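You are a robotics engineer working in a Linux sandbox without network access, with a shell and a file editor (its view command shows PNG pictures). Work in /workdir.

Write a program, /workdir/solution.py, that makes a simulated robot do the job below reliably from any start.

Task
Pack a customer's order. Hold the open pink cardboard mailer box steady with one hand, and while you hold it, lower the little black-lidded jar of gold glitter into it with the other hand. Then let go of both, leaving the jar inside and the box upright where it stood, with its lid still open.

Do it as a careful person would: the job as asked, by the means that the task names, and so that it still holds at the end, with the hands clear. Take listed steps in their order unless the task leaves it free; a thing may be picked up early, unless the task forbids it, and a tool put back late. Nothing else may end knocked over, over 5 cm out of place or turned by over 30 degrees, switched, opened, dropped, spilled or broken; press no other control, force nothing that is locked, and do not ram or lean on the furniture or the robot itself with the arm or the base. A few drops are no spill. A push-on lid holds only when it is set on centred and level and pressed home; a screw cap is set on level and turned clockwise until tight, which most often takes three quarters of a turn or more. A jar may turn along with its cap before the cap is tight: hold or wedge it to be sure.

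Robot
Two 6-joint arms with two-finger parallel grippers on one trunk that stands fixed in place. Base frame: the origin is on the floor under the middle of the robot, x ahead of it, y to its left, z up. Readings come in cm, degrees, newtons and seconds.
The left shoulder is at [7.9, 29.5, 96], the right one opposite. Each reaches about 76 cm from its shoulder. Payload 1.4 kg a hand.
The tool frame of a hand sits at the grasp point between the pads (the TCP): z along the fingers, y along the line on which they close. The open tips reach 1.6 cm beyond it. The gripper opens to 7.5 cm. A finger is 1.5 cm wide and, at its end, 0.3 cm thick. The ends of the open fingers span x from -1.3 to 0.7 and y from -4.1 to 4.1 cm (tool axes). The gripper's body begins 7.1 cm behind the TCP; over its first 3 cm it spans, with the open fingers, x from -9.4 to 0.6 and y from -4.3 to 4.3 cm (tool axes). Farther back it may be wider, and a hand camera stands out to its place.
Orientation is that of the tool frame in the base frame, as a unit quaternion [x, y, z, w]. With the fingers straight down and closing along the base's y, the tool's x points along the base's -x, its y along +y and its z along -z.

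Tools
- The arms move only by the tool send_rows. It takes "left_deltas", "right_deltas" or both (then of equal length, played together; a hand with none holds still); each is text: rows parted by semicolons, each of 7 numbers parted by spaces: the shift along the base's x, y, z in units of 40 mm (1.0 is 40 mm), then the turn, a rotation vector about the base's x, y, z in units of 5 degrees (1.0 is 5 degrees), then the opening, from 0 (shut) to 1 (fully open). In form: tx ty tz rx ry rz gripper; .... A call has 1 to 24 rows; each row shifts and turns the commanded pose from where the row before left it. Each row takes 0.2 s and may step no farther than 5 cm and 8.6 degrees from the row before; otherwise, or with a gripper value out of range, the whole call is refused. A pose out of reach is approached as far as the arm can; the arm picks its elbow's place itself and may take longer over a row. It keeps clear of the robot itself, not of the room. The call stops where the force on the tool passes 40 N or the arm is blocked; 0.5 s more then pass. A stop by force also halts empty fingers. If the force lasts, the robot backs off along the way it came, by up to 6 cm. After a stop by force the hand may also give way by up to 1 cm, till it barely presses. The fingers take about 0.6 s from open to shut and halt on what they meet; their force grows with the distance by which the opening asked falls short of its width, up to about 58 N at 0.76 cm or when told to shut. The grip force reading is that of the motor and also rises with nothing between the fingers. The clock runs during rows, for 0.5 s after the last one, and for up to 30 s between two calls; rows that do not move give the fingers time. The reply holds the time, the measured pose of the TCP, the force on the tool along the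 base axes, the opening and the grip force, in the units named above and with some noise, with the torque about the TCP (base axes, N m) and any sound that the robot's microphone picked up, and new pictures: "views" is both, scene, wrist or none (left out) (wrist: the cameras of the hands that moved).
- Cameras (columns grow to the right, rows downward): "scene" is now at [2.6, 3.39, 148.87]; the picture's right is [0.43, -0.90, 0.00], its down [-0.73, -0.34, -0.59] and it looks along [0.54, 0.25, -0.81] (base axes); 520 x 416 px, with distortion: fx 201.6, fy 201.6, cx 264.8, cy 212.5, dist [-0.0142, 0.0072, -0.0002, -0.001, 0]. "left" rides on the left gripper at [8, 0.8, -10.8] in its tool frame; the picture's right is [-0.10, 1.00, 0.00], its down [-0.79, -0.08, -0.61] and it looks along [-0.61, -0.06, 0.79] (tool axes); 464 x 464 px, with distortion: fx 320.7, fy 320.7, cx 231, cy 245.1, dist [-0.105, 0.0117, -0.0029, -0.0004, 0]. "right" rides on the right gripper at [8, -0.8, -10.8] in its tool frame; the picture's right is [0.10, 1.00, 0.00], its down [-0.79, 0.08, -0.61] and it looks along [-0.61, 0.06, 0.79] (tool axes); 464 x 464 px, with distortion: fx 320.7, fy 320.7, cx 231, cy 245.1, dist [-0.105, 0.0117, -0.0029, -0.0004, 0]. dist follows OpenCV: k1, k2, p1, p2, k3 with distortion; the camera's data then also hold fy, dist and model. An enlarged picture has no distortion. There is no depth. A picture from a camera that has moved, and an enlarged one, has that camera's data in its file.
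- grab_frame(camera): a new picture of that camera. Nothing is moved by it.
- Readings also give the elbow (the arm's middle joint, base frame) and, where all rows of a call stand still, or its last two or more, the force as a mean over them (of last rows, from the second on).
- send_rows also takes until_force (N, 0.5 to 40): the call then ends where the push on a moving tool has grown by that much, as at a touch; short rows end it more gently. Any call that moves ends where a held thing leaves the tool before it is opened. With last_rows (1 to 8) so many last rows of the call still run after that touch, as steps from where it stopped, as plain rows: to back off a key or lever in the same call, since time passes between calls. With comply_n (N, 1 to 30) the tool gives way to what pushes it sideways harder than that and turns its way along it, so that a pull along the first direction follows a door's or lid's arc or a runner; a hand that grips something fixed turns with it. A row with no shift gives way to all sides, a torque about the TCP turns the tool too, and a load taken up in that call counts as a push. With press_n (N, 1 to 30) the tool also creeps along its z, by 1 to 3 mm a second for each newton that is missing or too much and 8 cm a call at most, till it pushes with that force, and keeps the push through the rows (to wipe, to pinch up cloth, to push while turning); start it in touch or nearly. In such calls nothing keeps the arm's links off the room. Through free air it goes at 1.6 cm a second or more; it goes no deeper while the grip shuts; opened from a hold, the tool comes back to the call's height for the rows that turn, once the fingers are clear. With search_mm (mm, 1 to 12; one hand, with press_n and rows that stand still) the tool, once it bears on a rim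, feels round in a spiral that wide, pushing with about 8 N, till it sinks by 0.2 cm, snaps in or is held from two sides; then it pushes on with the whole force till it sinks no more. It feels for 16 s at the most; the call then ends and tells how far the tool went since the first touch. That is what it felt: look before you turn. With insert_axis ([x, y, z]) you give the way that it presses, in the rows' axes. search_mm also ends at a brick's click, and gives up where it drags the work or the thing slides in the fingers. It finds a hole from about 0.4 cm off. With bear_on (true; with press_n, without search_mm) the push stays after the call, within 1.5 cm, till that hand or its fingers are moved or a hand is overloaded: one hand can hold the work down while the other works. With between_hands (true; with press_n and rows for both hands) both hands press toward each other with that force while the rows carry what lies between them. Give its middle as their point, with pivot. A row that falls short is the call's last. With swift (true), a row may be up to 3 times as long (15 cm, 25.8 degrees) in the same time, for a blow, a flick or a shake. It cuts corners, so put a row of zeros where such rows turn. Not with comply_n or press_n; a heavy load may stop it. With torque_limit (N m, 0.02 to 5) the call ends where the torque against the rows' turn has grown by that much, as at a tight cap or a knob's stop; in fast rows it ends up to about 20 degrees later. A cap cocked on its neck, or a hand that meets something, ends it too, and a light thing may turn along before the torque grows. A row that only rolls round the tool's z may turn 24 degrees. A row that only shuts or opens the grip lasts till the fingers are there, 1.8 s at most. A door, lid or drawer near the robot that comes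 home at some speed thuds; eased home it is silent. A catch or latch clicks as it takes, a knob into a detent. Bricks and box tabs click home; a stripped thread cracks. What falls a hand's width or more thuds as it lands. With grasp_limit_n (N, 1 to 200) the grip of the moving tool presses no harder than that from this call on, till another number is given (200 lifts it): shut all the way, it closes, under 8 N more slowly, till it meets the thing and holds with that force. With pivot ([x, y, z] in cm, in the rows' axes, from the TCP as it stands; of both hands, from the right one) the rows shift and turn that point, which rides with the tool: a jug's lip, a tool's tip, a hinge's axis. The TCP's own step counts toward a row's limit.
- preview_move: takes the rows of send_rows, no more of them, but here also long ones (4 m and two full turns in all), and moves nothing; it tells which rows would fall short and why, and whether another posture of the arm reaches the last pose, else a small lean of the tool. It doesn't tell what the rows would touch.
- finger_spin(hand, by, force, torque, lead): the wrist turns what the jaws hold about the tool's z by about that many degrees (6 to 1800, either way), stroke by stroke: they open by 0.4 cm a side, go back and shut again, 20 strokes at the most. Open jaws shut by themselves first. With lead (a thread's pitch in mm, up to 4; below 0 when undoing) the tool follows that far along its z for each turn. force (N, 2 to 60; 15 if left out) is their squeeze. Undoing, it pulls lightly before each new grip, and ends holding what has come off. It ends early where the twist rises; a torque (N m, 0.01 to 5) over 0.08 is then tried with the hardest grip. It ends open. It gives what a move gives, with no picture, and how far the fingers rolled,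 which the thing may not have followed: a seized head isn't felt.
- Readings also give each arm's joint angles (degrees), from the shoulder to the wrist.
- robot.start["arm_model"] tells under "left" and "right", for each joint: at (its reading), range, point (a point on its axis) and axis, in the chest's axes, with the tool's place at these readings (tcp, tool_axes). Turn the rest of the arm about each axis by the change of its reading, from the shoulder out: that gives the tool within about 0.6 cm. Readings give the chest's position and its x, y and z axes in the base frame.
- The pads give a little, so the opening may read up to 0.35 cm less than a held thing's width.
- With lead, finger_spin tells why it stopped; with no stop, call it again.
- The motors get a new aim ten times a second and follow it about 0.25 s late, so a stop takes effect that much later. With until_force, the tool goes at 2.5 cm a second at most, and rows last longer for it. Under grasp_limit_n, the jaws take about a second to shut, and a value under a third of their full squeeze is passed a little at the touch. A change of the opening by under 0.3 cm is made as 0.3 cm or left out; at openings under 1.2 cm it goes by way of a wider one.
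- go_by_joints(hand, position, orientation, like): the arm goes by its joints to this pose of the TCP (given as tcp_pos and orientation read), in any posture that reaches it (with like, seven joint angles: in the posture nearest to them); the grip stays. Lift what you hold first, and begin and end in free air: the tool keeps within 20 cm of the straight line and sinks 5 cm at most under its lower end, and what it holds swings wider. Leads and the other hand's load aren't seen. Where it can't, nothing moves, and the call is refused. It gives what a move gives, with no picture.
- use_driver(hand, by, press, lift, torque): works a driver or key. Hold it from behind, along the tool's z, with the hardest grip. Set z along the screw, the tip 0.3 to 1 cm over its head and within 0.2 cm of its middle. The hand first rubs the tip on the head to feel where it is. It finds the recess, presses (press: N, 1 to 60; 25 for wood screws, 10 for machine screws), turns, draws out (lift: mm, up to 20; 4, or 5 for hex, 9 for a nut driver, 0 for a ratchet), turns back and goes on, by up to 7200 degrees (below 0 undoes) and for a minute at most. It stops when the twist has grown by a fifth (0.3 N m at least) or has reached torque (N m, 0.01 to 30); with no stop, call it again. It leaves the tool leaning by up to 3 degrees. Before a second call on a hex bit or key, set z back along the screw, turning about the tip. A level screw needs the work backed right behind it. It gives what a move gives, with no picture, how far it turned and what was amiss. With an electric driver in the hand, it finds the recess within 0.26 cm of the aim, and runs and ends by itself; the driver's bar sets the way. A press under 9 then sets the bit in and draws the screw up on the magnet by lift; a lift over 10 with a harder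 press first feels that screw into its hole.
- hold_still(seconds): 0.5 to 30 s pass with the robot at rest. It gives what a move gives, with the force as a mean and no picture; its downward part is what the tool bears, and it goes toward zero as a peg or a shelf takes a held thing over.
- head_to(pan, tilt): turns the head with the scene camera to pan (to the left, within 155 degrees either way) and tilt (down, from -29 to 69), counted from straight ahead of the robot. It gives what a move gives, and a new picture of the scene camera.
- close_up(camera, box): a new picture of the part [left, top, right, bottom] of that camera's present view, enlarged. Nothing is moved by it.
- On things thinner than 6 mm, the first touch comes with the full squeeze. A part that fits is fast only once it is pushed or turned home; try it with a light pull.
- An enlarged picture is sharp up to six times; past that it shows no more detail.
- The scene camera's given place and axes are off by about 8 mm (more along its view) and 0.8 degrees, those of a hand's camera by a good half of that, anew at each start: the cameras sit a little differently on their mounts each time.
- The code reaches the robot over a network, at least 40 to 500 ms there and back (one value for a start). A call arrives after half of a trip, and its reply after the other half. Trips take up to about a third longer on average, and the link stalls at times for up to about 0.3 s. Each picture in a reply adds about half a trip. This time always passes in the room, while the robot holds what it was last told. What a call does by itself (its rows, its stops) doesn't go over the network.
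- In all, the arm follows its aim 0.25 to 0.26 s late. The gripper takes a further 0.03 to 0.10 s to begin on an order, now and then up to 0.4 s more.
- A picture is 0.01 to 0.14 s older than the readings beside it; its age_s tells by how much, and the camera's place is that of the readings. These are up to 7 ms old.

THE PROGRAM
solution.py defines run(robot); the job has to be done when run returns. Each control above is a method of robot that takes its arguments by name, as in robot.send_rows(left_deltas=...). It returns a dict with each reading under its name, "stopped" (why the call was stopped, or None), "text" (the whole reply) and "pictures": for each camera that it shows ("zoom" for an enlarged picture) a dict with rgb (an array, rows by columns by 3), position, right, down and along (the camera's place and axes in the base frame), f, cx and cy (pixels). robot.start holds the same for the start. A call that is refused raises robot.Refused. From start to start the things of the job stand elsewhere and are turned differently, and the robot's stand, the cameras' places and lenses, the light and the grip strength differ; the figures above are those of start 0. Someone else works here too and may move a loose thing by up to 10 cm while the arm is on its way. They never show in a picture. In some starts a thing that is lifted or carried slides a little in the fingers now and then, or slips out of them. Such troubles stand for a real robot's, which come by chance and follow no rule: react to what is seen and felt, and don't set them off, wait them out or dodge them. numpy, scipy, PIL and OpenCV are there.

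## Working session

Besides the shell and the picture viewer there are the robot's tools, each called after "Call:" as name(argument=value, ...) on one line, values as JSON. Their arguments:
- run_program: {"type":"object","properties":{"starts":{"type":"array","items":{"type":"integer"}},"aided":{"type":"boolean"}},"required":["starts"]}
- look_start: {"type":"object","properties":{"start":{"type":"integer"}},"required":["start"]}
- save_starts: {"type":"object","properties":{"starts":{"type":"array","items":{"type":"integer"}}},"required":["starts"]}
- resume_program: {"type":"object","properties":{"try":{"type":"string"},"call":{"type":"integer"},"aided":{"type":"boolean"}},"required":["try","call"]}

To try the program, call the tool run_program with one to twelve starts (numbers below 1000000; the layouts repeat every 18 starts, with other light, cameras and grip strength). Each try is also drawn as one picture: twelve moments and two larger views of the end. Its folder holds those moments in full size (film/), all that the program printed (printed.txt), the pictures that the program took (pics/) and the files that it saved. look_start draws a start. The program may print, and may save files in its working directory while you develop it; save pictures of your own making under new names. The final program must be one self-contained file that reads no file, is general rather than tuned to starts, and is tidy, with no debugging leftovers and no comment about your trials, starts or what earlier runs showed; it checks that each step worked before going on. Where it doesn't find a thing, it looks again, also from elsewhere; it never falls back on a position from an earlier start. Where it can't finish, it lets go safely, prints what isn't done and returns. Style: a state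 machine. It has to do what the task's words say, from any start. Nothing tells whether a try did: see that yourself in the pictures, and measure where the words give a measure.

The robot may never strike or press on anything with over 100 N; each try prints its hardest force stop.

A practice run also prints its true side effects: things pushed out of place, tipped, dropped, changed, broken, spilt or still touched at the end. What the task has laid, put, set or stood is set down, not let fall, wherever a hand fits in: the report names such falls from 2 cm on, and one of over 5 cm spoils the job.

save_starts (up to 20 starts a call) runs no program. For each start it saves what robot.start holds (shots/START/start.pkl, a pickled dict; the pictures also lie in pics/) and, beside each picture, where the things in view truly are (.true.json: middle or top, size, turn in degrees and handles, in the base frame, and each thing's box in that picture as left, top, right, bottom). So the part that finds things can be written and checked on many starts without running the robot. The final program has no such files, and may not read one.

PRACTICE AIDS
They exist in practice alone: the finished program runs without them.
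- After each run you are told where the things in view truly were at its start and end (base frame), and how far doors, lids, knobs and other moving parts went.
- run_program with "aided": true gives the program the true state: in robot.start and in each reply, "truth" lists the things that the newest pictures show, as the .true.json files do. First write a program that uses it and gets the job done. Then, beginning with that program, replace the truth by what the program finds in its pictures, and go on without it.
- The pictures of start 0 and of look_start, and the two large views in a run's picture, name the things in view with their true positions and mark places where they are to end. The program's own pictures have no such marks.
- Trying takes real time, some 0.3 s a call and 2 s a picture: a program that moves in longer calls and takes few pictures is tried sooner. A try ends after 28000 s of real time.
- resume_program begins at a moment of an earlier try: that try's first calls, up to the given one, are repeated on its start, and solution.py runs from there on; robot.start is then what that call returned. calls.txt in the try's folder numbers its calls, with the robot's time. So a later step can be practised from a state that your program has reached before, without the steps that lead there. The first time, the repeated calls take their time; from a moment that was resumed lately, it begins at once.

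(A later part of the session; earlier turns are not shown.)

View /workdir/tmp/a.png

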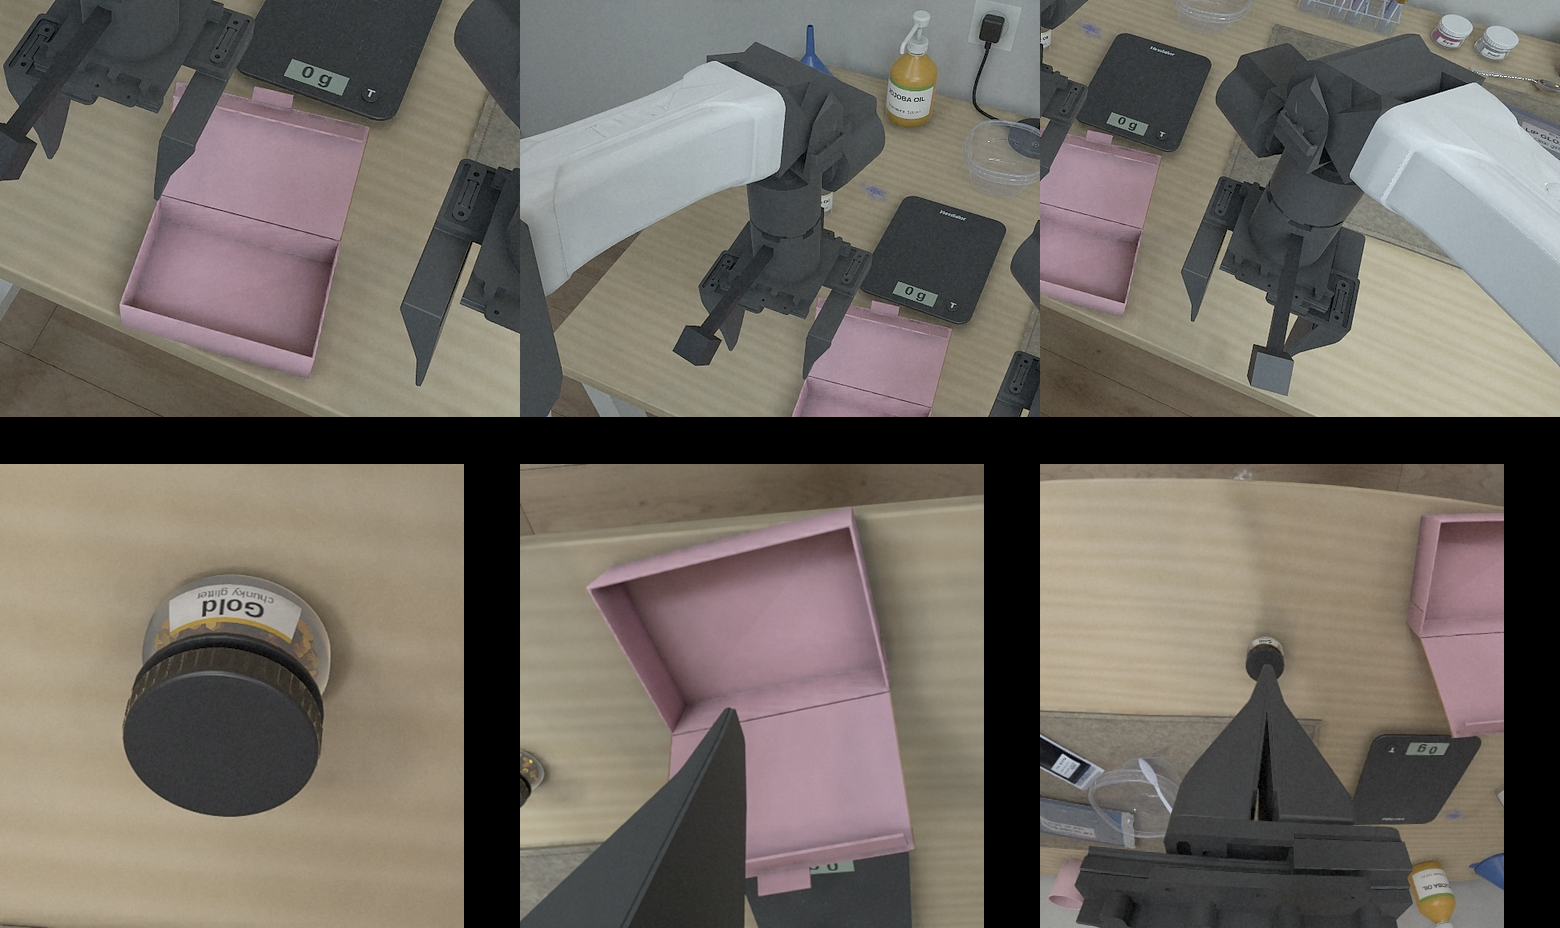

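```bash
mkdir -p /workdir/src; cd /workdir; cat > src/a_geom.py <<'EOF'
import cv2
import numpy as np
from scipy import ndimage
from scipy.spatial.transform import Rotation

UP = np.array([0.0, 0.0, 1.0])


# ---------------------------------------------------------------- geometry

def unit(v):
    v = np.asarray(v, float)
    return v / (np.linalg.norm(v, axis=-1, keepdims=True) + 1e-12)


def turn(rotvec_deg):
    """Rotation matrix of a rotation vector in degrees."""
    return Rotation.from_rotvec(np.asarray(rotvec_deg, float), degrees=True).as_matrix()


def turn_of(matrix):
    """Rotation vector in degrees of a rotation matrix."""
    return Rotation.from_matrix(matrix).as_rotvec(degrees=True)


def wrap(deg):
    return (deg + 180.0) % 360.0 - 180.0


class Pose:
    """A rigid frame: origin p (cm) and axes R (columns)."""

    def __init__(self, p, R):
        self.p = np.asarray(p, float)
        self.R = np.asarray(R, float)

    def __matmul__(self, other):
        return Pose(self.p + self.R @ other.p, self.R @ other.R)

    def inverse(self):
        return Pose(-self.R.T @ self.p, self.R.T)

    def apply(self, points):
        return np.asarray(points, float) @ self.R.T + self.p

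    def local(self, points):
        return (np.asarray(points, float) - self.p) @ self.R

    def shifted(self, shift):
        return Pose(self.p + np.asarray(shift, float), self.R)

    def toward(self, other, share):
        return Pose(self.p + share * (other.p - self.p),
                    turn(share * turn_of(other.R @ self.R.T)) @ self.R)

    def gap(self, other):
        """Distance (cm) and angle (degrees) to another pose."""
        return np.linalg.norm(other.p - self.p), np.linalg.norm(turn_of(other.R @ self.R.T))

    @property
    def yaw(self):
        return np.degrees(np.arctan2(self.R[1, 0], self.R[0, 0]))


def tool_axes(heading, lean):
    """Tool axes with a level closing line. The fingers lean by `lean` degrees from
    straight down toward `heading`; the hand camera is on the side they lean away from."""
    h, t = np.broadcast_arrays(np.radians(heading), np.radians(lean))
    z = np.stack([np.cos(h) * np.sin(t), np.sin(h) * np.sin(t), -np.cos(t)], -1)
    y = np.stack([-np.sin(h), np.cos(h), np.zeros_like(h)], -1)
    return np.stack([np.cross(y, z), y, z], -1)


class Arm:
    """Closed-form inverse kinematics of one arm, built from the robot's arm model."""

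    def __init__(self, model, chest):
        used = [0, 1, 3, 4, 5, 6]
        self.at = np.array(model["at"], float)[used]
        self.range = np.array(model["range"], float)[used]
        point = chest.apply(np.array(model["point"], float)[used])
        axis = unit(np.array(model["axis"], float)[used] @ chest.R.T)
        tool = Pose(chest.apply(model["tcp"]), chest.R @ np.array(model["tool_axes"], float).T)
        wrist = point[4] + axis[4] * np.dot(point[5] - point[4], axis[4])
        self.base, self.height = point[0], point[1, 2]
        self.wrist_in_tool = tool.local(wrist)
        out = unit((wrist - self.base) * [1, 1, 0])
        side = np.cross(UP, out)
        self.offset = np.dot(point[1] - self.base, out)
        self.links = np.linalg.norm([point[2] - point[1], point[3] - point[2], wrist - point[3]], axis=1)
        _, _, raw = self._raw(tool.p, tool.R)
        across = np.cross(side, unit(wrist - point[3]))
        signs = [axis[0] @ UP, axis[1] @ side, axis[2] @ side, axis[3] @ side,
                 -axis[4] @ across, axis[5] @ tool.R[:, 2]]
        self.sign = np.sign(signs)
        self.zero = raw

    def _raw(self, p, R):
        """Joint places, spare stretch (cm) and geometric joint angles for tool poses."""
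        wrist = p + R @ self.wrist_in_tool
        out = unit((wrist - self.base) * [1, 1, 0])
        side = np.cross(UP, out)
        x, z = R[..., 0], R[..., 2]
        swing = np.sum(z * side, -1)
        along = unit(z - swing[..., None] * side)
        pitch_joint = wrist - self.links[2] * along
        r = np.sum((pitch_joint - self.base) * out, -1) - self.offset
        h = pitch_joint[..., 2] - self.height
        a, b, d = self.links[0], self.links[1], np.hypot(r, h)
        bend = np.arccos(np.clip((d * d - a * a - b * b) / (2 * a * b), -1, 1))
        upper = np.arctan2(r, h) - np.arctan2(b * np.sin(bend), a + b * np.cos(bend))
        last = np.arctan2(np.sum(along * out, -1), along[..., 2])
        across = np.cross(side, along)
        roll = np.arctan2(np.sum(x * np.cross(z, across), -1), np.sum(x * across, -1))
        angles = np.stack([np.arctan2(out[..., 1], out[..., 0]), upper, bend, last - upper - bend,
                           np.arcsin(np.clip(swing, -1, 1)), roll], -1)
        shoulder = self.base * [1, 1, 0] + self.offset * out + self.height * UP
        elbow = shoulder + a * (np.sin(upper)[..., None] * out + np.cos(upper)[..., None] * UP)
        return np.stack([shoulder, elbow, pitch_joint, wrist], -2), a + b - d, np.degrees(angles)

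    def solve(self, p, R):
        """Joint angles, joint places and the margin (degrees; negative when out of reach)."""
        joints, spare, raw = self._raw(np.asarray(p, float), R)
        q = self.at + self.sign * wrap(raw - self.zero)
        margin = np.minimum(q - self.range[:, 0], self.range[:, 1] - q).min(-1)
        return q, joints, np.minimum(margin, 10.0 * spare)


def chest_of(reading):
    return Pose(reading["chest position"], np.array(reading["chest axes"], float).T)


def tool_of(reading, hand):
    return Pose(reading[hand + "_tcp_pos"], Rotation.from_quat(reading[hand + "_orientation"]).as_matrix())


class View:
    """A picture with its camera."""

    def __init__(self, picture):
        self.rgb = np.asarray(picture["rgb"])
        axes = np.column_stack([picture["right"], picture["down"], picture["along"]])
        self.pose = Pose(picture["position"], Rotation.from_matrix(axes).as_matrix())
        self.f = np.array([picture["f"], picture.get("fy", picture["f"])], float)
        self.centre = np.array([picture["cx"], picture["cy"]], float)
        self.dist = np.array(picture.get("dist", np.zeros(5)), float)
        self.size = np.array(self.rgb.shape[1::-1])

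    def _distort(self, xy):
        k1, k2, p1, p2, k3 = self.dist
        x, y = xy[..., 0], xy[..., 1]
        r2 = np.minimum(x * x + y * y, 4.0)
        gain = 1 + r2 * (k1 + r2 * (k2 + r2 * k3))
        return np.stack([x * gain + 2 * p1 * x * y + p2 * (r2 + 2 * x * x),
                         y * gain + p1 * (r2 + 2 * y * y) + 2 * p2 * x * y], -1)

    def pixels(self, in_camera):
        """Pixels of points given in the camera's frame."""
        xy = in_camera[..., :2] / np.maximum(in_camera[..., 2:], 0.5)
        return self._distort(xy) * self.f + self.centre

    def project(self, points):
        return self.pixels(self.pose.local(points))

    def rays(self, pixels):
        """Directions in the camera's frame (z = 1) through pixels."""
        aim = (np.asarray(pixels, float) - self.centre) / self.f
        xy = aim.copy()
        for _ in range(10):
            xy += aim - self._distort(xy)
        return np.concatenate([xy, np.ones_like(xy[..., :1])], -1)

    def on_level(self, pixels, z):
        """Where the rays through pixels meet the level plane at height z."""
        rays = self.rays(pixels) @ self.pose.R.T
        return self.pose.p + rays * ((z - self.pose.p[2]) / np.minimum(rays[..., 2:], -1e-3))

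    def inside(self, pixels, border=0):
        return np.all((pixels >= border) & (pixels <= self.size - 1 - border), -1)
EOF
cat > tmp/t1.py <<'EOF'
import sys,pickle; sys.path.insert(0,'/workdir/src')
from a_geom import *
np.set_printoptions(precision=2,suppress=True,linewidth=200)
d0=pickle.load(open('/workdir/shots/0/start.pkl','rb'))
arms={h:Arm(d0['arm_model'][h],chest_of(d0)) for h in ('left','right')}
for h in arms: a=arms[h]; print(a.base,a.height,a.offset,a.links,a.wrist_in_tool,a.sign,a.zero,a.at)
for s in range(18):
    d=pickle.load(open(f'/workdir/shots/{s}/start.pkl','rb'))
    for h in arms:
        T=tool_of(d,h); q,j,m=arms[h].solve(T.p,T.R)
        v=View(d['pictures'][h]); C=T.inverse()@v.pose
        if s%3==1: print(s,h,q-np.array(d[h+'_joint angles'])[[0,1,3,4,5,6]],j[1]-d[h+'_elbow'],C.p,turn_of(C.R))
for r in pickle.load(open('/workdir/runs/002_start0/explore1.pkl','rb'))[-3:]:
    h='right';T=tool_of(r,h); q,j,m=arms[h].solve(T.p,T.R);print(q,r[h+'_joint angles'],m)
EOF
python3 tmp/t1.py
```

```text
[ 6.02 29.99 91.89] 95.98 1.996121210159357 [26.4  25.22  7.4 ] [ -4.39   0.   -16.63] [-1.  1.  1.  1.  1. -1.] [-13.62   9.66  77.7   92.54  -0.33 -13.59] [13.6   9.66 91.45 78.8  89.67 13.58]
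[  6.   -30.01  91.89] 95.98 1.9948420872009056 [26.4  25.23  7.4 ] [ -4.4    0.   -16.63] [ 1.  1.  1.  1. -1.  1.] [46.55 22.15 61.45 95.81  0.02 46.44] [46.56 22.14 75.24 82.04 89.98 46.44]
1 left [-0.04  0.03 -0.05  0.12  0.   -0.02] [-0.01 -0.03  0.  ] [  7.86   0.79 -10.71] [-28.42 -31.4   91.82]
1 right [ 0.03  0.01 -0.14  0.09 -0.01  0.1 ] [ 0.06  0.03 -0.05] [  8.05  -0.75 -10.68] [-30.62 -27.77  81.08]
4 left [-0.08  0.02 -0.03  0.09 -0.07 -0.09] [ 0.08 -0.   -0.06] [  7.89   0.76 -10.72] [-28.5  -31.42  91.72]
4 right [ 0.04  0.02 -0.03  0.07  0.01  0.01] [-0.01 -0.03 -0.  ] [  8.08  -0.76 -10.68] [-30.52 -27.7   81.16]
7 left [-0.    0.01 -0.02  0.05 -0.01 -0.04] [ 0.04  0.01 -0.04] [  8.1    0.85 -10.72] [-28.48 -31.38  91.77]
7 right [ 0.07 -0.04 -0.01 -0.02  0.02  0.01] [ 0.03 -0.02  0.01] [  7.94  -0.82 -10.67] [-30.61 -27.72  81.14]
10 left [-0.02 -0.1   0.02  0.02 -0.   -0.02] [-0.04 -0.01 -0.02] [  7.91   0.82 -10.75] [-28.36 -31.34  91.74]
10 right [ 0.12 -0.02 -0.06  0.06  0.16  0.08] [ 0.01 -0.   -0.05] [  8.04  -0.82 -10.71] [-30.47 -27.59  81.17]
13 left [ 0.02 -0.06  0.08 -0.03  0.01 -0.01] [-0.02  0.04 -0.01] [  7.92   0.72 -10.74] [-28.46 -31.33  91.72]
13 right [ 0.09  0.05 -0.14  0.13  0.05 -0.04] [ 0.02  0.01 -0.01] [  8.    -0.72 -10.71] [-30.69 -27.61  81.18]
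16 left [ 0.01 -0.02  0.01  0.02 -0.03 -0.03] [-0.01 -0.04  0.02] [  8.06   0.74 -10.74] [-28.5  -31.25  91.79]
16 right [-0.07 -0.04 -0.07  0.08 -0.07 -0.06] [-0.02 -0.01 -0.03] [  7.9   -0.74 -10.7 ] [-30.59 -27.66  81.07]
[31.21 35.35 55.14 85.14 90.08 30.85] [31.2, 35.4, 0.0, 55.2, 85.1, 90.0, 30.9] 2.857561727947811
[31.23 35.42 55.1  85.22 90.03 30.87] [31.2, 35.4, 0.0, 55.2, 85.1, 90.0, 30.9] 2.778870406424815
[31.24 35.38 55.18 85.18 90.03 30.88] [31.2, 35.4, 0.0, 55.2, 85.1, 90.0, 30.9] 2.823924190776367
```

```bash
cd /workdir; cat > src/x_move.py <<'EOF'
import pickle
np.set_printoptions(precision=2,suppress=True,linewidth=200)
class X:
    def __init__(s,robot):
        s.robot=robot; s.r=robot.start; s.log=[]
        s.arms={h:Arm(s.r['arm_model'][h],chest_of(s.r)) for h in ('left','right')}
        s.open={h:s.r[h+'_grip_width']/7.5 for h in s.arms}
        s.truth={t['name']:t for t in (s.r.get('truth') or [])}
    def tool(s,h): return tool_of(s.r,h)
    def move(s,goals,step=3.0,rstep=7.0,still=0,**kw):
        n=1
        for h,g in goals.items():
            d,a=s.tool(h).gap(g); n=max(n,int(np.ceil(d/step)),int(np.ceil(a/rstep)))
        rows={}
        for h,g in goals.items():
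            T=s.tool(h); row=np.r_[(g.p-T.p)/4/n,turn_of(g.R@T.R.T)/5/n,s.open[h]]
            rows[h]=[' '.join('%.4f'%v for v in row)]*n+['0 0 0 0 0 0 %.3f'%s.open[h]]*still
        for i in range(0,n+still,24):
            s.r=s.robot.send_rows(**{h+'_deltas':';'.join(v[i:i+24]) for h,v in rows.items()},**kw)
        for l in s.r['text'].split('\n'):
            if 'reach' in l or 'stop' in l or 'sound' in l: print('  !',l)
        for h,g in goals.items():
            T=s.tool(h); print(h,'err',T.p-g.p,turn_of(T.R@g.R.T),'F',s.r[h+'_wrist_force'],s.r['stopped'])
    def grip(s,h,o,**kw):
        s.open[h]=o; s.r=s.robot.send_rows(**{h+'_deltas':'0 0 0 0 0 0 %.3f'%o},**kw)
    def keep(s,tag,r,cam):
        for t in r.get('truth') or []: s.truth[t['name']]=t
        s.log.append(dict(tag=tag,pic=r['pictures'][cam],r={k:v for k,v in s.r.items() if k not in('pictures','text')},truth=dict(s.truth)))
        return View(r['pictures'][cam])
    def shot(s,tag,cam): return s.keep(tag,s.robot.grab_frame(camera=cam),cam)
    def head(s,pan,tilt):
        s.r=s.robot.head_to(pan=pan,tilt=tilt); s.scene=s.keep('scene',s.r,'scene'); return s.scene
    def zoom(s,tag,p,half):
        v=s.scene; c=v.project(np.array(p,float)); k=half*v.f[0]/v.pose.local(p)[2]
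        box=[int(c[0]-1.25*k),int(c[1]-k),int(c[0]+1.25*k),int(c[1]+k)]
        return s.keep(tag,s.robot.close_up(camera='scene',box=box),'zoom')
    def park(s):
        s.move({'left':Pose([26,44,100],tool_axes(20,10)),'right':Pose([26,-44,100],tool_axes(-20,10))})
    def save(s): pickle.dump(s.log,open('log.pkl','wb'))
EOF
cat > tmp/e2.py <<'EOF'
def run(robot):
    x=X(robot); x.park(); x.head(0,55)
    b=np.array(x.truth['mailer box']['centre']); j=np.array(x.truth['glitter jar']['centre'])
    x.zoom('box',b+[0,0,4],15); x.zoom('jar',j,12)
    # hand shape: hand level, seen from the side and from above
    for tag,R in [('side',turn([0,0,70])@turn([0,-25,0])@turn([-80,0,0])@tool_axes(0,90)),('top',tool_axes(60,80))]:
        g=Pose([38,8,112],R); print(x.arms['right'].solve(g.p,g.R)[::2])
        x.move({'right':Pose([35,-15,108],tool_axes(30,60))})
        x.move({'right':g}); x.move({'right':g})
        x.zoom('hand_'+tag,x.tool('right').apply([-2,0,-11]),16)
    x.grip('right',0.0); x.zoom('hand_shut',x.tool('right').apply([-2,0,-5]),10); x.grip('right',1.0)
    x.park()
    for hd,ln,back in [(-20,0,[-6,0,20]),(-20,20,[-6,0,18]),(-20,35,[-8,0,18]),(-70,20,[0,6,18]),(-100,10,[0,6,18]),(20,10,[-6,0,18])]:
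        g=Pose(b+back,tool_axes(hd,ln)); q,_,m=x.arms['left'].solve(g.p,g.R); print(q,m)
        if m>2:
            x.move({'left':g}); x.shot('wl','left')
    x.save()
EOF
cat src/a_geom.py src/x_move.py tmp/e2.py > solution.py
```

```text
(no output)
```

Call:
run_program(starts=[2], aided=true)

```text
start 2: the program ran to its end; ended at 39 s after 28 calls; force stops 0; side effects: none; picture: runs/003_start2/film.png
truly, at the start (base frame, cm): mailer box middle [42.2, 13.4, 78.0], turned -113.0 degrees; glitter jar middle [49.0, -8.0, 77.6], turned -90.0 degrees; mailer lid middle [45.3, 20.8, 85.9], turned to 115.0 degrees (shut 0.0, open 115.0); lid middle [49.0, -8.0, 79.1], turned -90.0 degrees; kitchen scale tare button middle [62.4, 10.5, 77.9], slid to -0.0 (shut 0.0, open 0.2); kitchen scale middle [71.0, 16.0, 76.9], turned -90.0 degrees
truly, at the end (base frame, cm): mailer box middle [42.2, 13.4, 78.0], turned -113.0 degrees; glitter jar middle [49.0, -8.0, 77.6], turned -90.0 degrees; mailer lid middle [45.3, 20.8, 85.9], turned to 115.0 degrees (shut 0.0, open 115.0); lid middle [49.0, -8.0, 79.1], turned -90.0 degrees; kitchen scale tare button middle [62.4, 10.5, 77.9], slid to -0.0 (shut 0.0, open 0.2); kitchen scale middle [71.0, 16.0, 76.9], turned -90.0 degrees
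truly, parts that move: mailer lid turns from 0 (shut) to 115 (open) degrees: 115 at the start, 115 to 115 on the way, 115 at the end; kitchen scale tare button slides from 0 (shut) to 2 (open) mm: -0 at the start, -0 to -0 on the way, -0 at the end
left err [-0.33 -0.19 -0.16] [0.05 0.93 0.01] F [0.1, -1.4, -1.1] None
right err [0.09 0.04 0.07] [ 0.1   0.43 -0.12] F [1.1, 2.0, -0.1] None
(array([ 47.83,  18.22, 133.44, -88.39,  70.  , -70.23]), np.float64(-0.38828147355495446))
right err [-0.2  -0.11  0.1 ] [ 0.52 -0.69  0.03] F [0.7, -2.2, 1.7] None
right err [-0.11  0.23 -0.15] [-0.32  0.9  -0.57] F [-4.7, -3.2, 1.5] None
right err [-0.07  0.18 -0.14] [-0.37  0.49 -0.59] F [-2.5, -0.5, 2.1] None
(array([ 45.35,  -0.01, 107.94,  -7.61,  75.57,  -2.6 ]), np.float64(67.05832049371142))
right err [ 0.12 -0.16 -0.21] [-0.4  -0.67  0.19] F [-4.0, -1.6, -5.5] None
right err [-0.01 -0.34  0.09] [ 0.03  0.74 -0.85] F [1.8, 2.0, 1.6] None
right err [-0.11 -0.06 -0.02] [-0.17  0.14  0.45] F [-1.7, -2.1, -2.0] None
left err [0.04 0.13 0.08] [ 0.06 -0.36 -0.12] F [-1.9, -1.5, -0.6] None
right err [ 0.27  0.54 -0.23] [ 0.12 -0.62  0.25] F [-1.7, 2.0, -1.9] None
[27.79 26.28 72.07 81.65 90.    7.81] 6.3506443445082965
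left err [0.24 0.55 0.06] [-0.44 -0.5   0.08] F [-6.8, 3.5, -3.3] None
[ 29.19   7.12 101.37  51.74  93.13   8.66] 36.2610525400148
left err [ 0.   -0.31 -0.29] [ 0.42  0.87 -0.07] F [5.4, -2.3, 1.5] None
[ 32.77  -9.19 121.58  33.27  97.28  10.53] 53.41793773398953
left err [-0.08 -0.11  0.24] [-0.12 -0.08  0.04] F [4.9, -1.4, 1.5] None
[ 14.35  17.87  87.53  62.98  73.59 -53.96] 25.020778877584846
left err [-0.36 -0.12  0.06] [-0.52 -0.44  0.08] F [-6.1, 0.5, -3.5] None
[ 18.46  23.38  79.64  75.49  80.11 -81.39] 12.509567480724897
left err [0.08 0.16 0.19] [-0.07  0.33  0.69] F [-4.4, 2.1, -2.2] None
[27.02 16.11 89.59 67.44 97.3  46.6 ] 20.55834627553044
left err [ 0.37 -0.09 -0.45] [-0.04  0.57 -0.93] F [3.5, -1.2, 1.1] None
```

```bash
cd /workdir; cat > tmp/sheet.py <<'EOF'
import cv2,numpy as np
def sheet(ims,fn,cols=3,cell=(520,464),gamma=0.75,scale=1.0,bgr=False):
    out=[]
    for im in ims:
        im=np.asarray(im)
        if not bgr: im=im[:,:,::-1]
        if im.shape[1]>cell[0] or im.shape[0]>cell[1]:
            k=min(cell[0]/im.shape[1],cell[1]/im.shape[0]); im=cv2.resize(im,None,fx=k,fy=k,interpolation=cv2.INTER_AREA)
        o=np.zeros((cell[1],cell[0],3),np.uint8); o[:im.shape[0],:im.shape[1]]=im[:cell[1],:cell[0]]
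        out.append((255*(o/255.)**gamma).astype(np.uint8))
    while len(out)%cols: out.append(out[0]*0)
    S=np.vstack([np.hstack(out[i:i+cols]) for i in range(0,len(out),cols)])
    if scale!=1: S=cv2.resize(S,None,fx=scale,fy=scale,interpolation=cv2.INTER_AREA)
    cv2.imwrite(fn,S)
EOF
cat > tmp/t2.py <<'EOF'
import sys,pickle; sys.path.insert(0,'/workdir/src')
from a_geom import *
from sheet import sheet
L=pickle.load(open('/workdir/runs/003_start2/log.pkl','rb'))
print([l['tag'] for l in L])
sheet([l['pic']['rgb'] for l in L],'/workdir/tmp/a.png',cols=4,scale=0.9)
EOF
python3 tmp/t2.py
```

```text
['scene', 'box', 'jar', 'hand_side', 'hand_top', 'hand_shut', 'wl', 'wl', 'wl', 'wl', 'wl', 'wl']
```

View /workdir/tmp/a.png

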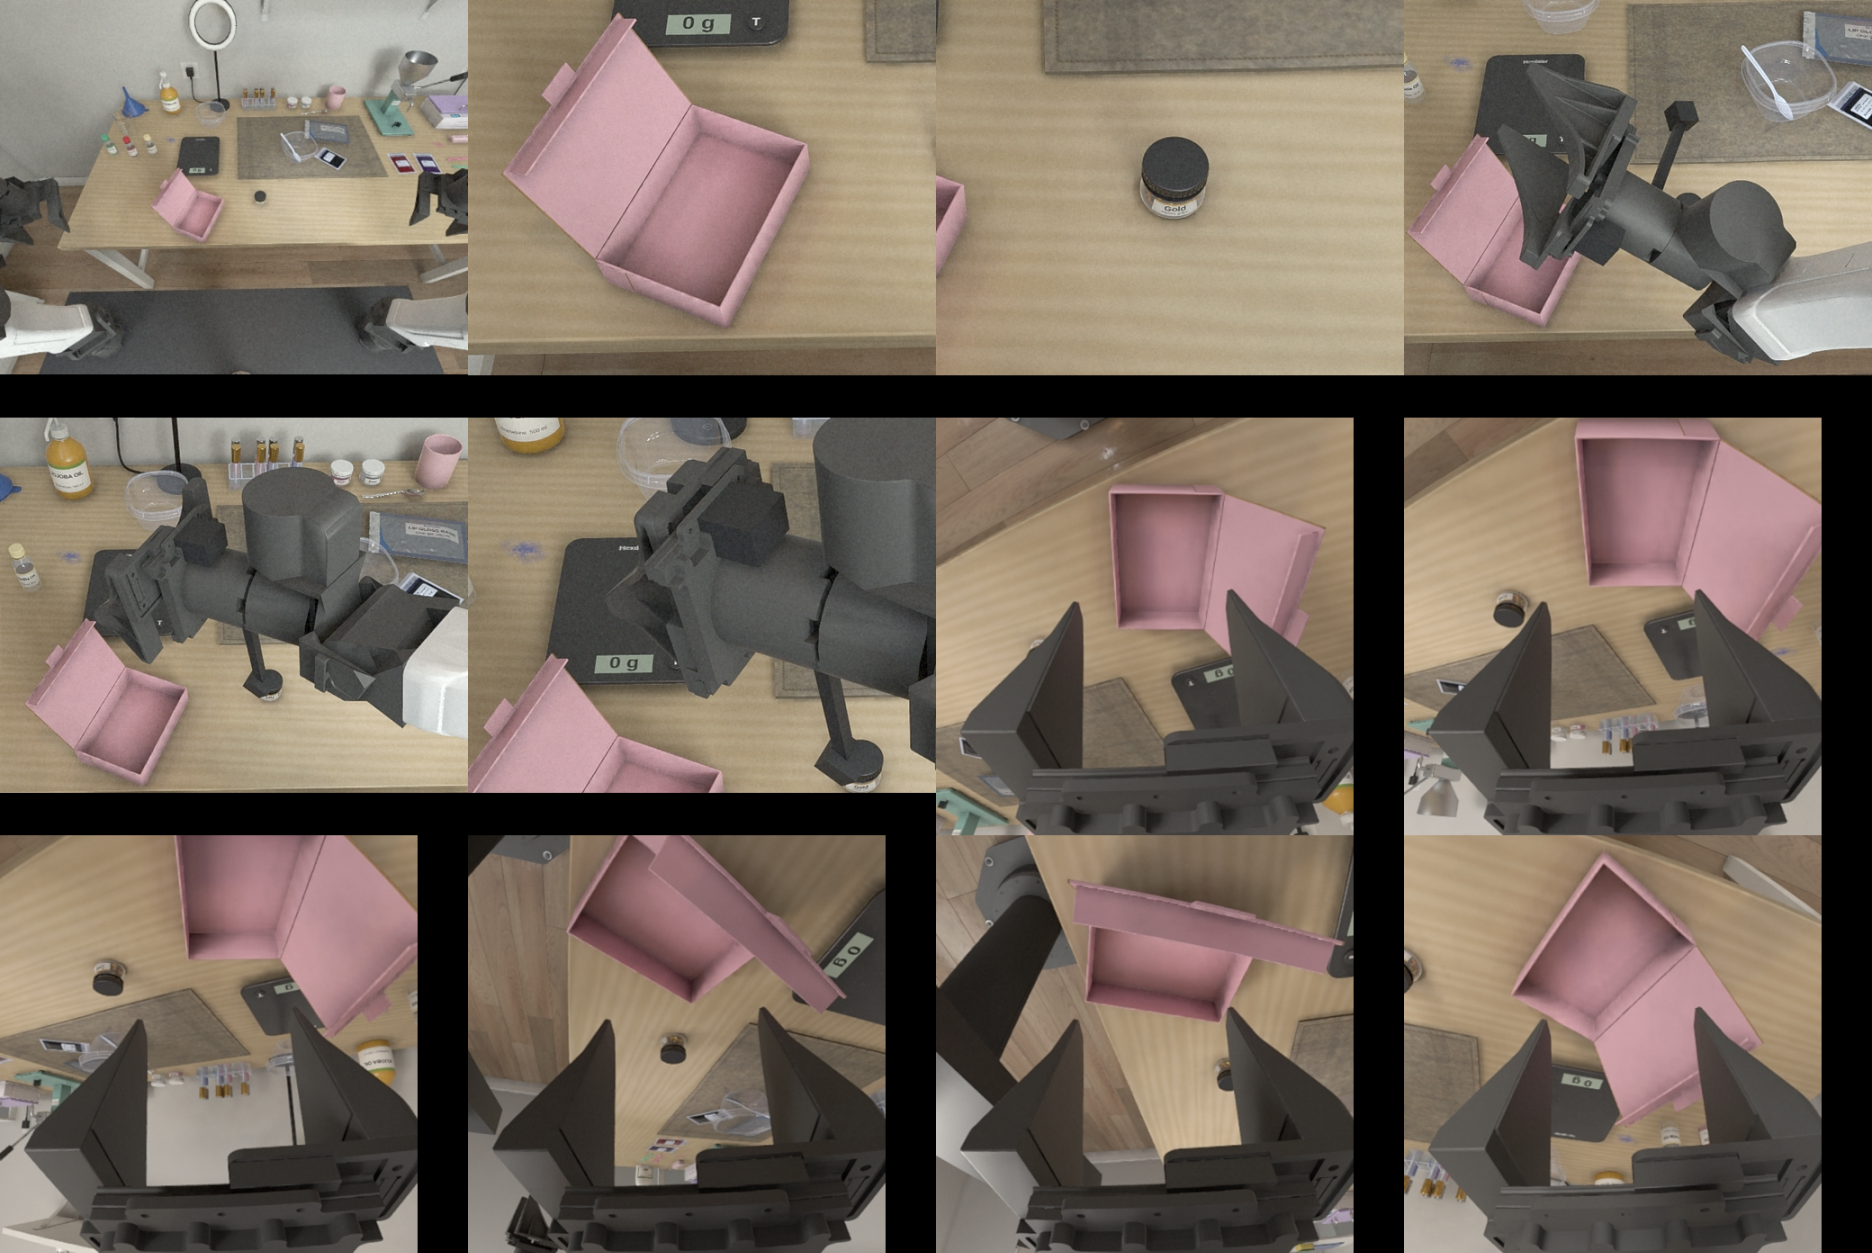

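```bash
cd /workdir; cat > tmp/t3.py <<'EOF'
import sys,pickle; sys.path.insert(0,'/workdir/src')
from a_geom import *
from sheet import sheet
ims=[]
for s,c in [(0,'left'),(3,'left'),(12,'left'),(16,'left'),(8,'right'),(7,'scene'),(8,'scene'),(16,'scene')]:
    d=pickle.load(open(f'/workdir/shots/{s}/start.pkl','rb'))
    im=cv2.GaussianBlur(d['pictures'][c]['rgb'].astype(np.float32),(0,0),1.0)+8
    p=np.log(im[...,0])+np.log(im[...,2])-2*np.log(im[...,1])
    v=np.clip((p+0.3)/0.9,0,1)
    ims.append(cv2.applyColorMap((v*255).astype(np.uint8),cv2.COLORMAP_JET))
    print(s,c,np.percentile(p,[5,25,50,75,90,99]).round(2))
sheet(ims,'/workdir/tmp/a.png',cols=4,scale=0.6,gamma=1,bgr=True)
EOF
python3 tmp/t3.py
```

```text
0 left [-0.14 -0.12 -0.06 -0.03  0.34  0.4 ]
3 left [-0.08 -0.02  0.    0.02  0.05  0.45]
12 left [-0.08 -0.06  0.    0.02  0.28  0.47]
16 left [-0.05  0.01  0.03  0.05  0.07  0.41]
8 right [-0.08 -0.03 -0.    0.02  0.04  0.4 ]
7 scene [-0.11 -0.04 -0.03 -0.02 -0.    0.03]
8 scene [-0.07 -0.01  0.01  0.02  0.04  0.18]
16 scene [-0.07  0.01  0.03  0.04  0.07  0.38]
```

View /workdir/tmp/a.png

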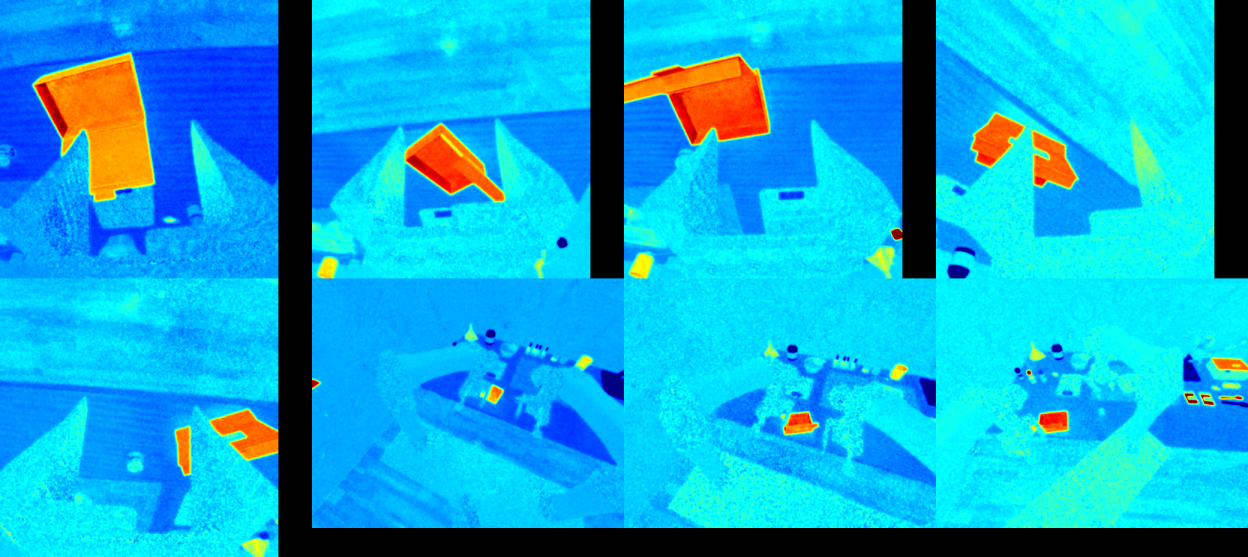

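```bash
cd /workdir; cat > tmp/t4.py <<'EOF'
import sys,pickle,json; sys.path.insert(0,'/workdir/src')
from a_geom import *
from scipy.optimize import least_squares
np.set_printoptions(precision=2,suppress=True,linewidth=200)
# dimension calibration by silhouette edges over many pictures
def plates(k):
    a,b,h,hx,hz,L,lw,fa,fl,fw,tl,tw=k
    u=np.array([np.cos(np.radians(115)),0,np.sin(np.radians(115))]); n=np.array([u[2],0,-u[0]]); Y=np.array([0,1.,0]); H=np.array([hx,0,hz])
    def rect(p,q,w): return [p-w*Y,p+w*Y,q+w*Y,q-w*Y]
    c=[np.array(v) for v in [(a,b,0),(-a,b,0),(-a,-b,0),(a,-b,0)]]
    P=[[c[i],c[(i+1)%4],c[(i+1)%4]+h*UP,c[i]+h*UP] for i in range(4)]+[c]
    P+=[rect(H,H+L*u,lw),rect(H+fa*u,H+fa*u+fl*n,fw),rect(H+(L-.3)*u,H+tl*u,tw)]
    return np.array(P)
k0=np.array([5.5,8.0,4.0,-5.5,4.0,11.0,8.0,10.7,1.8,7.7,12.6,2.0])
def samples(k,n=24):
    P=plates(k); A=P.reshape(-1,3); B=np.roll(P,-1,1).reshape(-1,3); t=(np.arange(n)+.5)/n
    return (A[:,None]+t[None,:,None]*(B-A)[:,None]).reshape(-1,3), np.repeat(unit(B-A),n,0)
def sil(v,B,k):
    P=plates(k); m=np.zeros(v.rgb.shape[:2],np.uint8); t=np.arange(8)/8
    for q in P:
        pts=(q[:,None]+t[None,:,None]*(np.roll(q,-1,0)-q)[:,None]).reshape(-1,3)
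        cv2.fillPoly(m,[np.round(v.project(B.apply(pts))*8).astype(np.int32)],1,shift=3)
    return cv2.morphologyEx(m,cv2.MORPH_CLOSE,np.ones((3,3),np.uint8))
def feats(v):
    im=cv2.GaussianBlur(v.rgb.astype(np.float32),(0,0),0.8)+8; l=np.log(im)
    p=l[...,0]+l[...,2]-2*l[...,1]
    return p,(l[...,0]-l[...,2]>0.2)&(p<0.15)
def at(m,px): return ndimage.map_coordinates(m.astype(np.float32),[px[...,1],px[...,0]],order=1,mode='nearest')
def match(v,F,B,k,rng):
    P,T=samples(k); u=v.project(B.apply(P)); t=unit(v.project(B.apply(P+.05*T))-u); n=t[:,::-1]*[1,-1]
    m=sil(v,B,k); d=at(m,u-1.8*n)-at(m,u+1.8*n); ok=(abs(d)>.9)&v.inside(u,6); idx=np.where(ok)[0]; u=u[ok]; n=n[ok]*np.sign(d[ok])[:,None]
    s=np.arange(-rng-4,rng+4.1,.5); px=u[:,None]+s[None,:,None]*n[:,None]; p=at(F[0],px); bg=at(F[1],px)
    g=p[:,4:-12]-p[:,12:-4]; mid=0.5*(p[:,:-16]+p[:,16:]); c=p[:,8:-8]
    good=(p[:,:-16]>.22)&(bg[:,16:]>.5)&(c>=mid)&(p[:,9:-7]<mid)
    off=s[8:-8]+.5*(c-mid)/np.maximum(c-p[:,9:-7],1e-4)
    j=np.argmin(np.where(good,abs(off),1e9),1); r=np.arange(len(j)); f=good[r,j]
    return idx[f],(u+off[r,j][:,None]*n)[f],n[f]
def pert(B,x,piv): R=turn(x[3:]); return Pose(piv+R@(B.p-piv)+x[:3],R@B.R)
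data=[]
def truthB(t): return Pose(np.array(t['centre'])-[0,0,2],turn([0,0,t['yaw']]))
for l in pickle.load(open('/workdir/runs/003_start2/log.pkl','rb')):
    if l['tag']=='wl': data.append((View(l['pic']),truthB(l['truth']['mailer box']),tool_of(l['r'],'left'),'r2'))
for s in range(18):
    if s==1: continue
    d=pickle.load(open(f'/workdir/shots/{s}/start.pkl','rb')); t=json.load(open(f'/workdir/shots/{s}/pics/000_left.true.json'))['things'][0]
    data.append((View(d['pictures']['left']),truthB(t),tool_of(d,'left'),str(s)))
Fs=[feats(d[0]) for d in data]; X=np.zeros((len(data),6)); k=k0.copy()
for rng in [40,30,20,12,8,5,4,3,3]:
    M=[match(v,F,pert(B,x,T.p),k,rng) for (v,B,T,_),F,x in zip(data,Fs,X)]
    def res(i,x,P):
        v,B,T,_=data[i]; idx,q,n=M[i]
        return np.r_[np.sum((v.project(pert(B,x,T.p).apply(P[idx]))-q)*n,1)/max(rng/5,.5),x/[1,1,1,4,4,4]]
    if rng>8:
        P=samples(k)[0]
        for i in range(len(data)): X[i]=least_squares(lambda x:res(i,x,P),X[i],loss='cauchy').x
    else:
        def allres(z):
            P=samples(z[:12])[0]; return np.concatenate([res(i,z[12+6*i:18+6*i],P) for i in range(len(data))]+[(z[:12]-k0)/np.r_[.3,.002,[.3]*10]])
        z=least_squares(allres,np.r_[k,X.ravel()],loss='soft_l1',max_nfev=8).x; k=z[:12]; X=z[12:].reshape(-1,6); print(k)
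P=samples(k)[0]; ims=[]
for i,(v,B,T,nm) in enumerate(data):
    r=res(i,X[i],P)[:-6]*.6; print(nm,len(r),'rms %.2f'%np.median(abs(r)),X[i])
    im=v.rgb.copy()
    for q in v.project(pert(B,X[i],T.p).apply(P)): cv2.circle(im,tuple(np.round(q).astype(int)),1,(0,255,0),-1)
    ims.append(im)
from sheet import sheet
sheet([ims[i] for i in (0,3,4,5,6,17)],'/workdir/tmp/a.png',cols=3,cell=(464,464))
EOF
time python3 tmp/t4.py
```

```text
[ 5.49  8.    3.92 -5.52  3.94 11.13  7.93 10.81  2.08  7.58 12.33  1.7 ]
[ 5.49  8.    3.9  -5.44  3.99 11.13  7.93 10.82  2.08  7.57 12.33  1.68]
[ 5.48  8.    3.88 -5.43  4.01 11.11  7.93 10.82  2.08  7.57 12.31  1.67]
[ 5.47  8.    3.85 -5.43  3.98 11.1   7.92 10.8   2.09  7.59 12.3   1.66]
[ 5.47  8.    3.85 -5.44  3.99 11.1   7.91 10.8   2.09  7.59 12.3   1.66]
r2 286 rms 0.17 [-0.02  0.44 -0.35 -0.21 -0.48 -2.93]
r2 217 rms 0.19 [ 0.3   0.28 -0.3   0.55 -0.9  -2.33]
r2 167 rms 0.16 [ 0.44  0.32 -0.28  0.87 -1.23 -2.18]
r2 197 rms 0.23 [ 0.88  0.31 -0.45 -0.01 -1.78 -2.21]
r2 183 rms 0.20 [ 0.89 -0.08 -0.45 -0.53 -1.47 -2.55]
r2 328 rms 0.17 [-0.29  0.11 -0.33  0.33 -0.21 -2.44]
0 258 rms 0.14 [-0.61 -0.14  0.66 -1.89  0.41 -1.21]
2 255 rms 0.24 [-0.13  0.48 -0.36  0.05 -0.21 -2.72]
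3 307 rms 0.15 [ 0.27 -0.02 -1.85 -0.31 -0.18  0.43]
4 303 rms 0.21 [ 0.17  0.72  0.49  1.47  3.58 -3.56]
5 284 rms 0.14 [-0.51  0.15 -0.08 -1.87 -1.15  0.7 ]
6 219 rms 0.17 [ 1.01 -0.2   0.08  1.86  1.89 -1.58]
7 258 rms 0.21 [-0.2   0.6   0.14  2.32  0.96 -1.42]
8 314 rms 0.17 [-0.14 -0.08 -0.1  -0.79 -2.13 -0.91]
9 187 rms 0.34 [-0.08  0.15 -0.07  1.99 -0.56  1.46]
10 229 rms 0.29 [-0.66  0.57  0.97 -0.77  1.4   0.54]
11 221 rms 0.20 [-0.69 -0.02  0.66 -3.5   0.35 -2.25]
12 226 rms 0.14 [ 0.06 -0.42 -0.53  1.7  -3.08 -0.34]
13 227 rms 0.16 [ 0.3   0.29 -0.71  0.31  1.05  5.98]
14 124 rms 0.18 [0.84 0.59 0.1  2.9  0.12 1.23]
15 187 rms 0.22 [-0.5  -0.1   0.01 -0.67  2.49  0.12]
16 259 rms 0.20 [-0.69  0.36 -0.09 -1.18 -0.92 -4.27]
17 272 rms 0.15 [-0.54 -0.44 -0.74 -0.31 -2.71  1.48]
real	0m12.817s
user	0m18.093s
sys	0m0.331s
```

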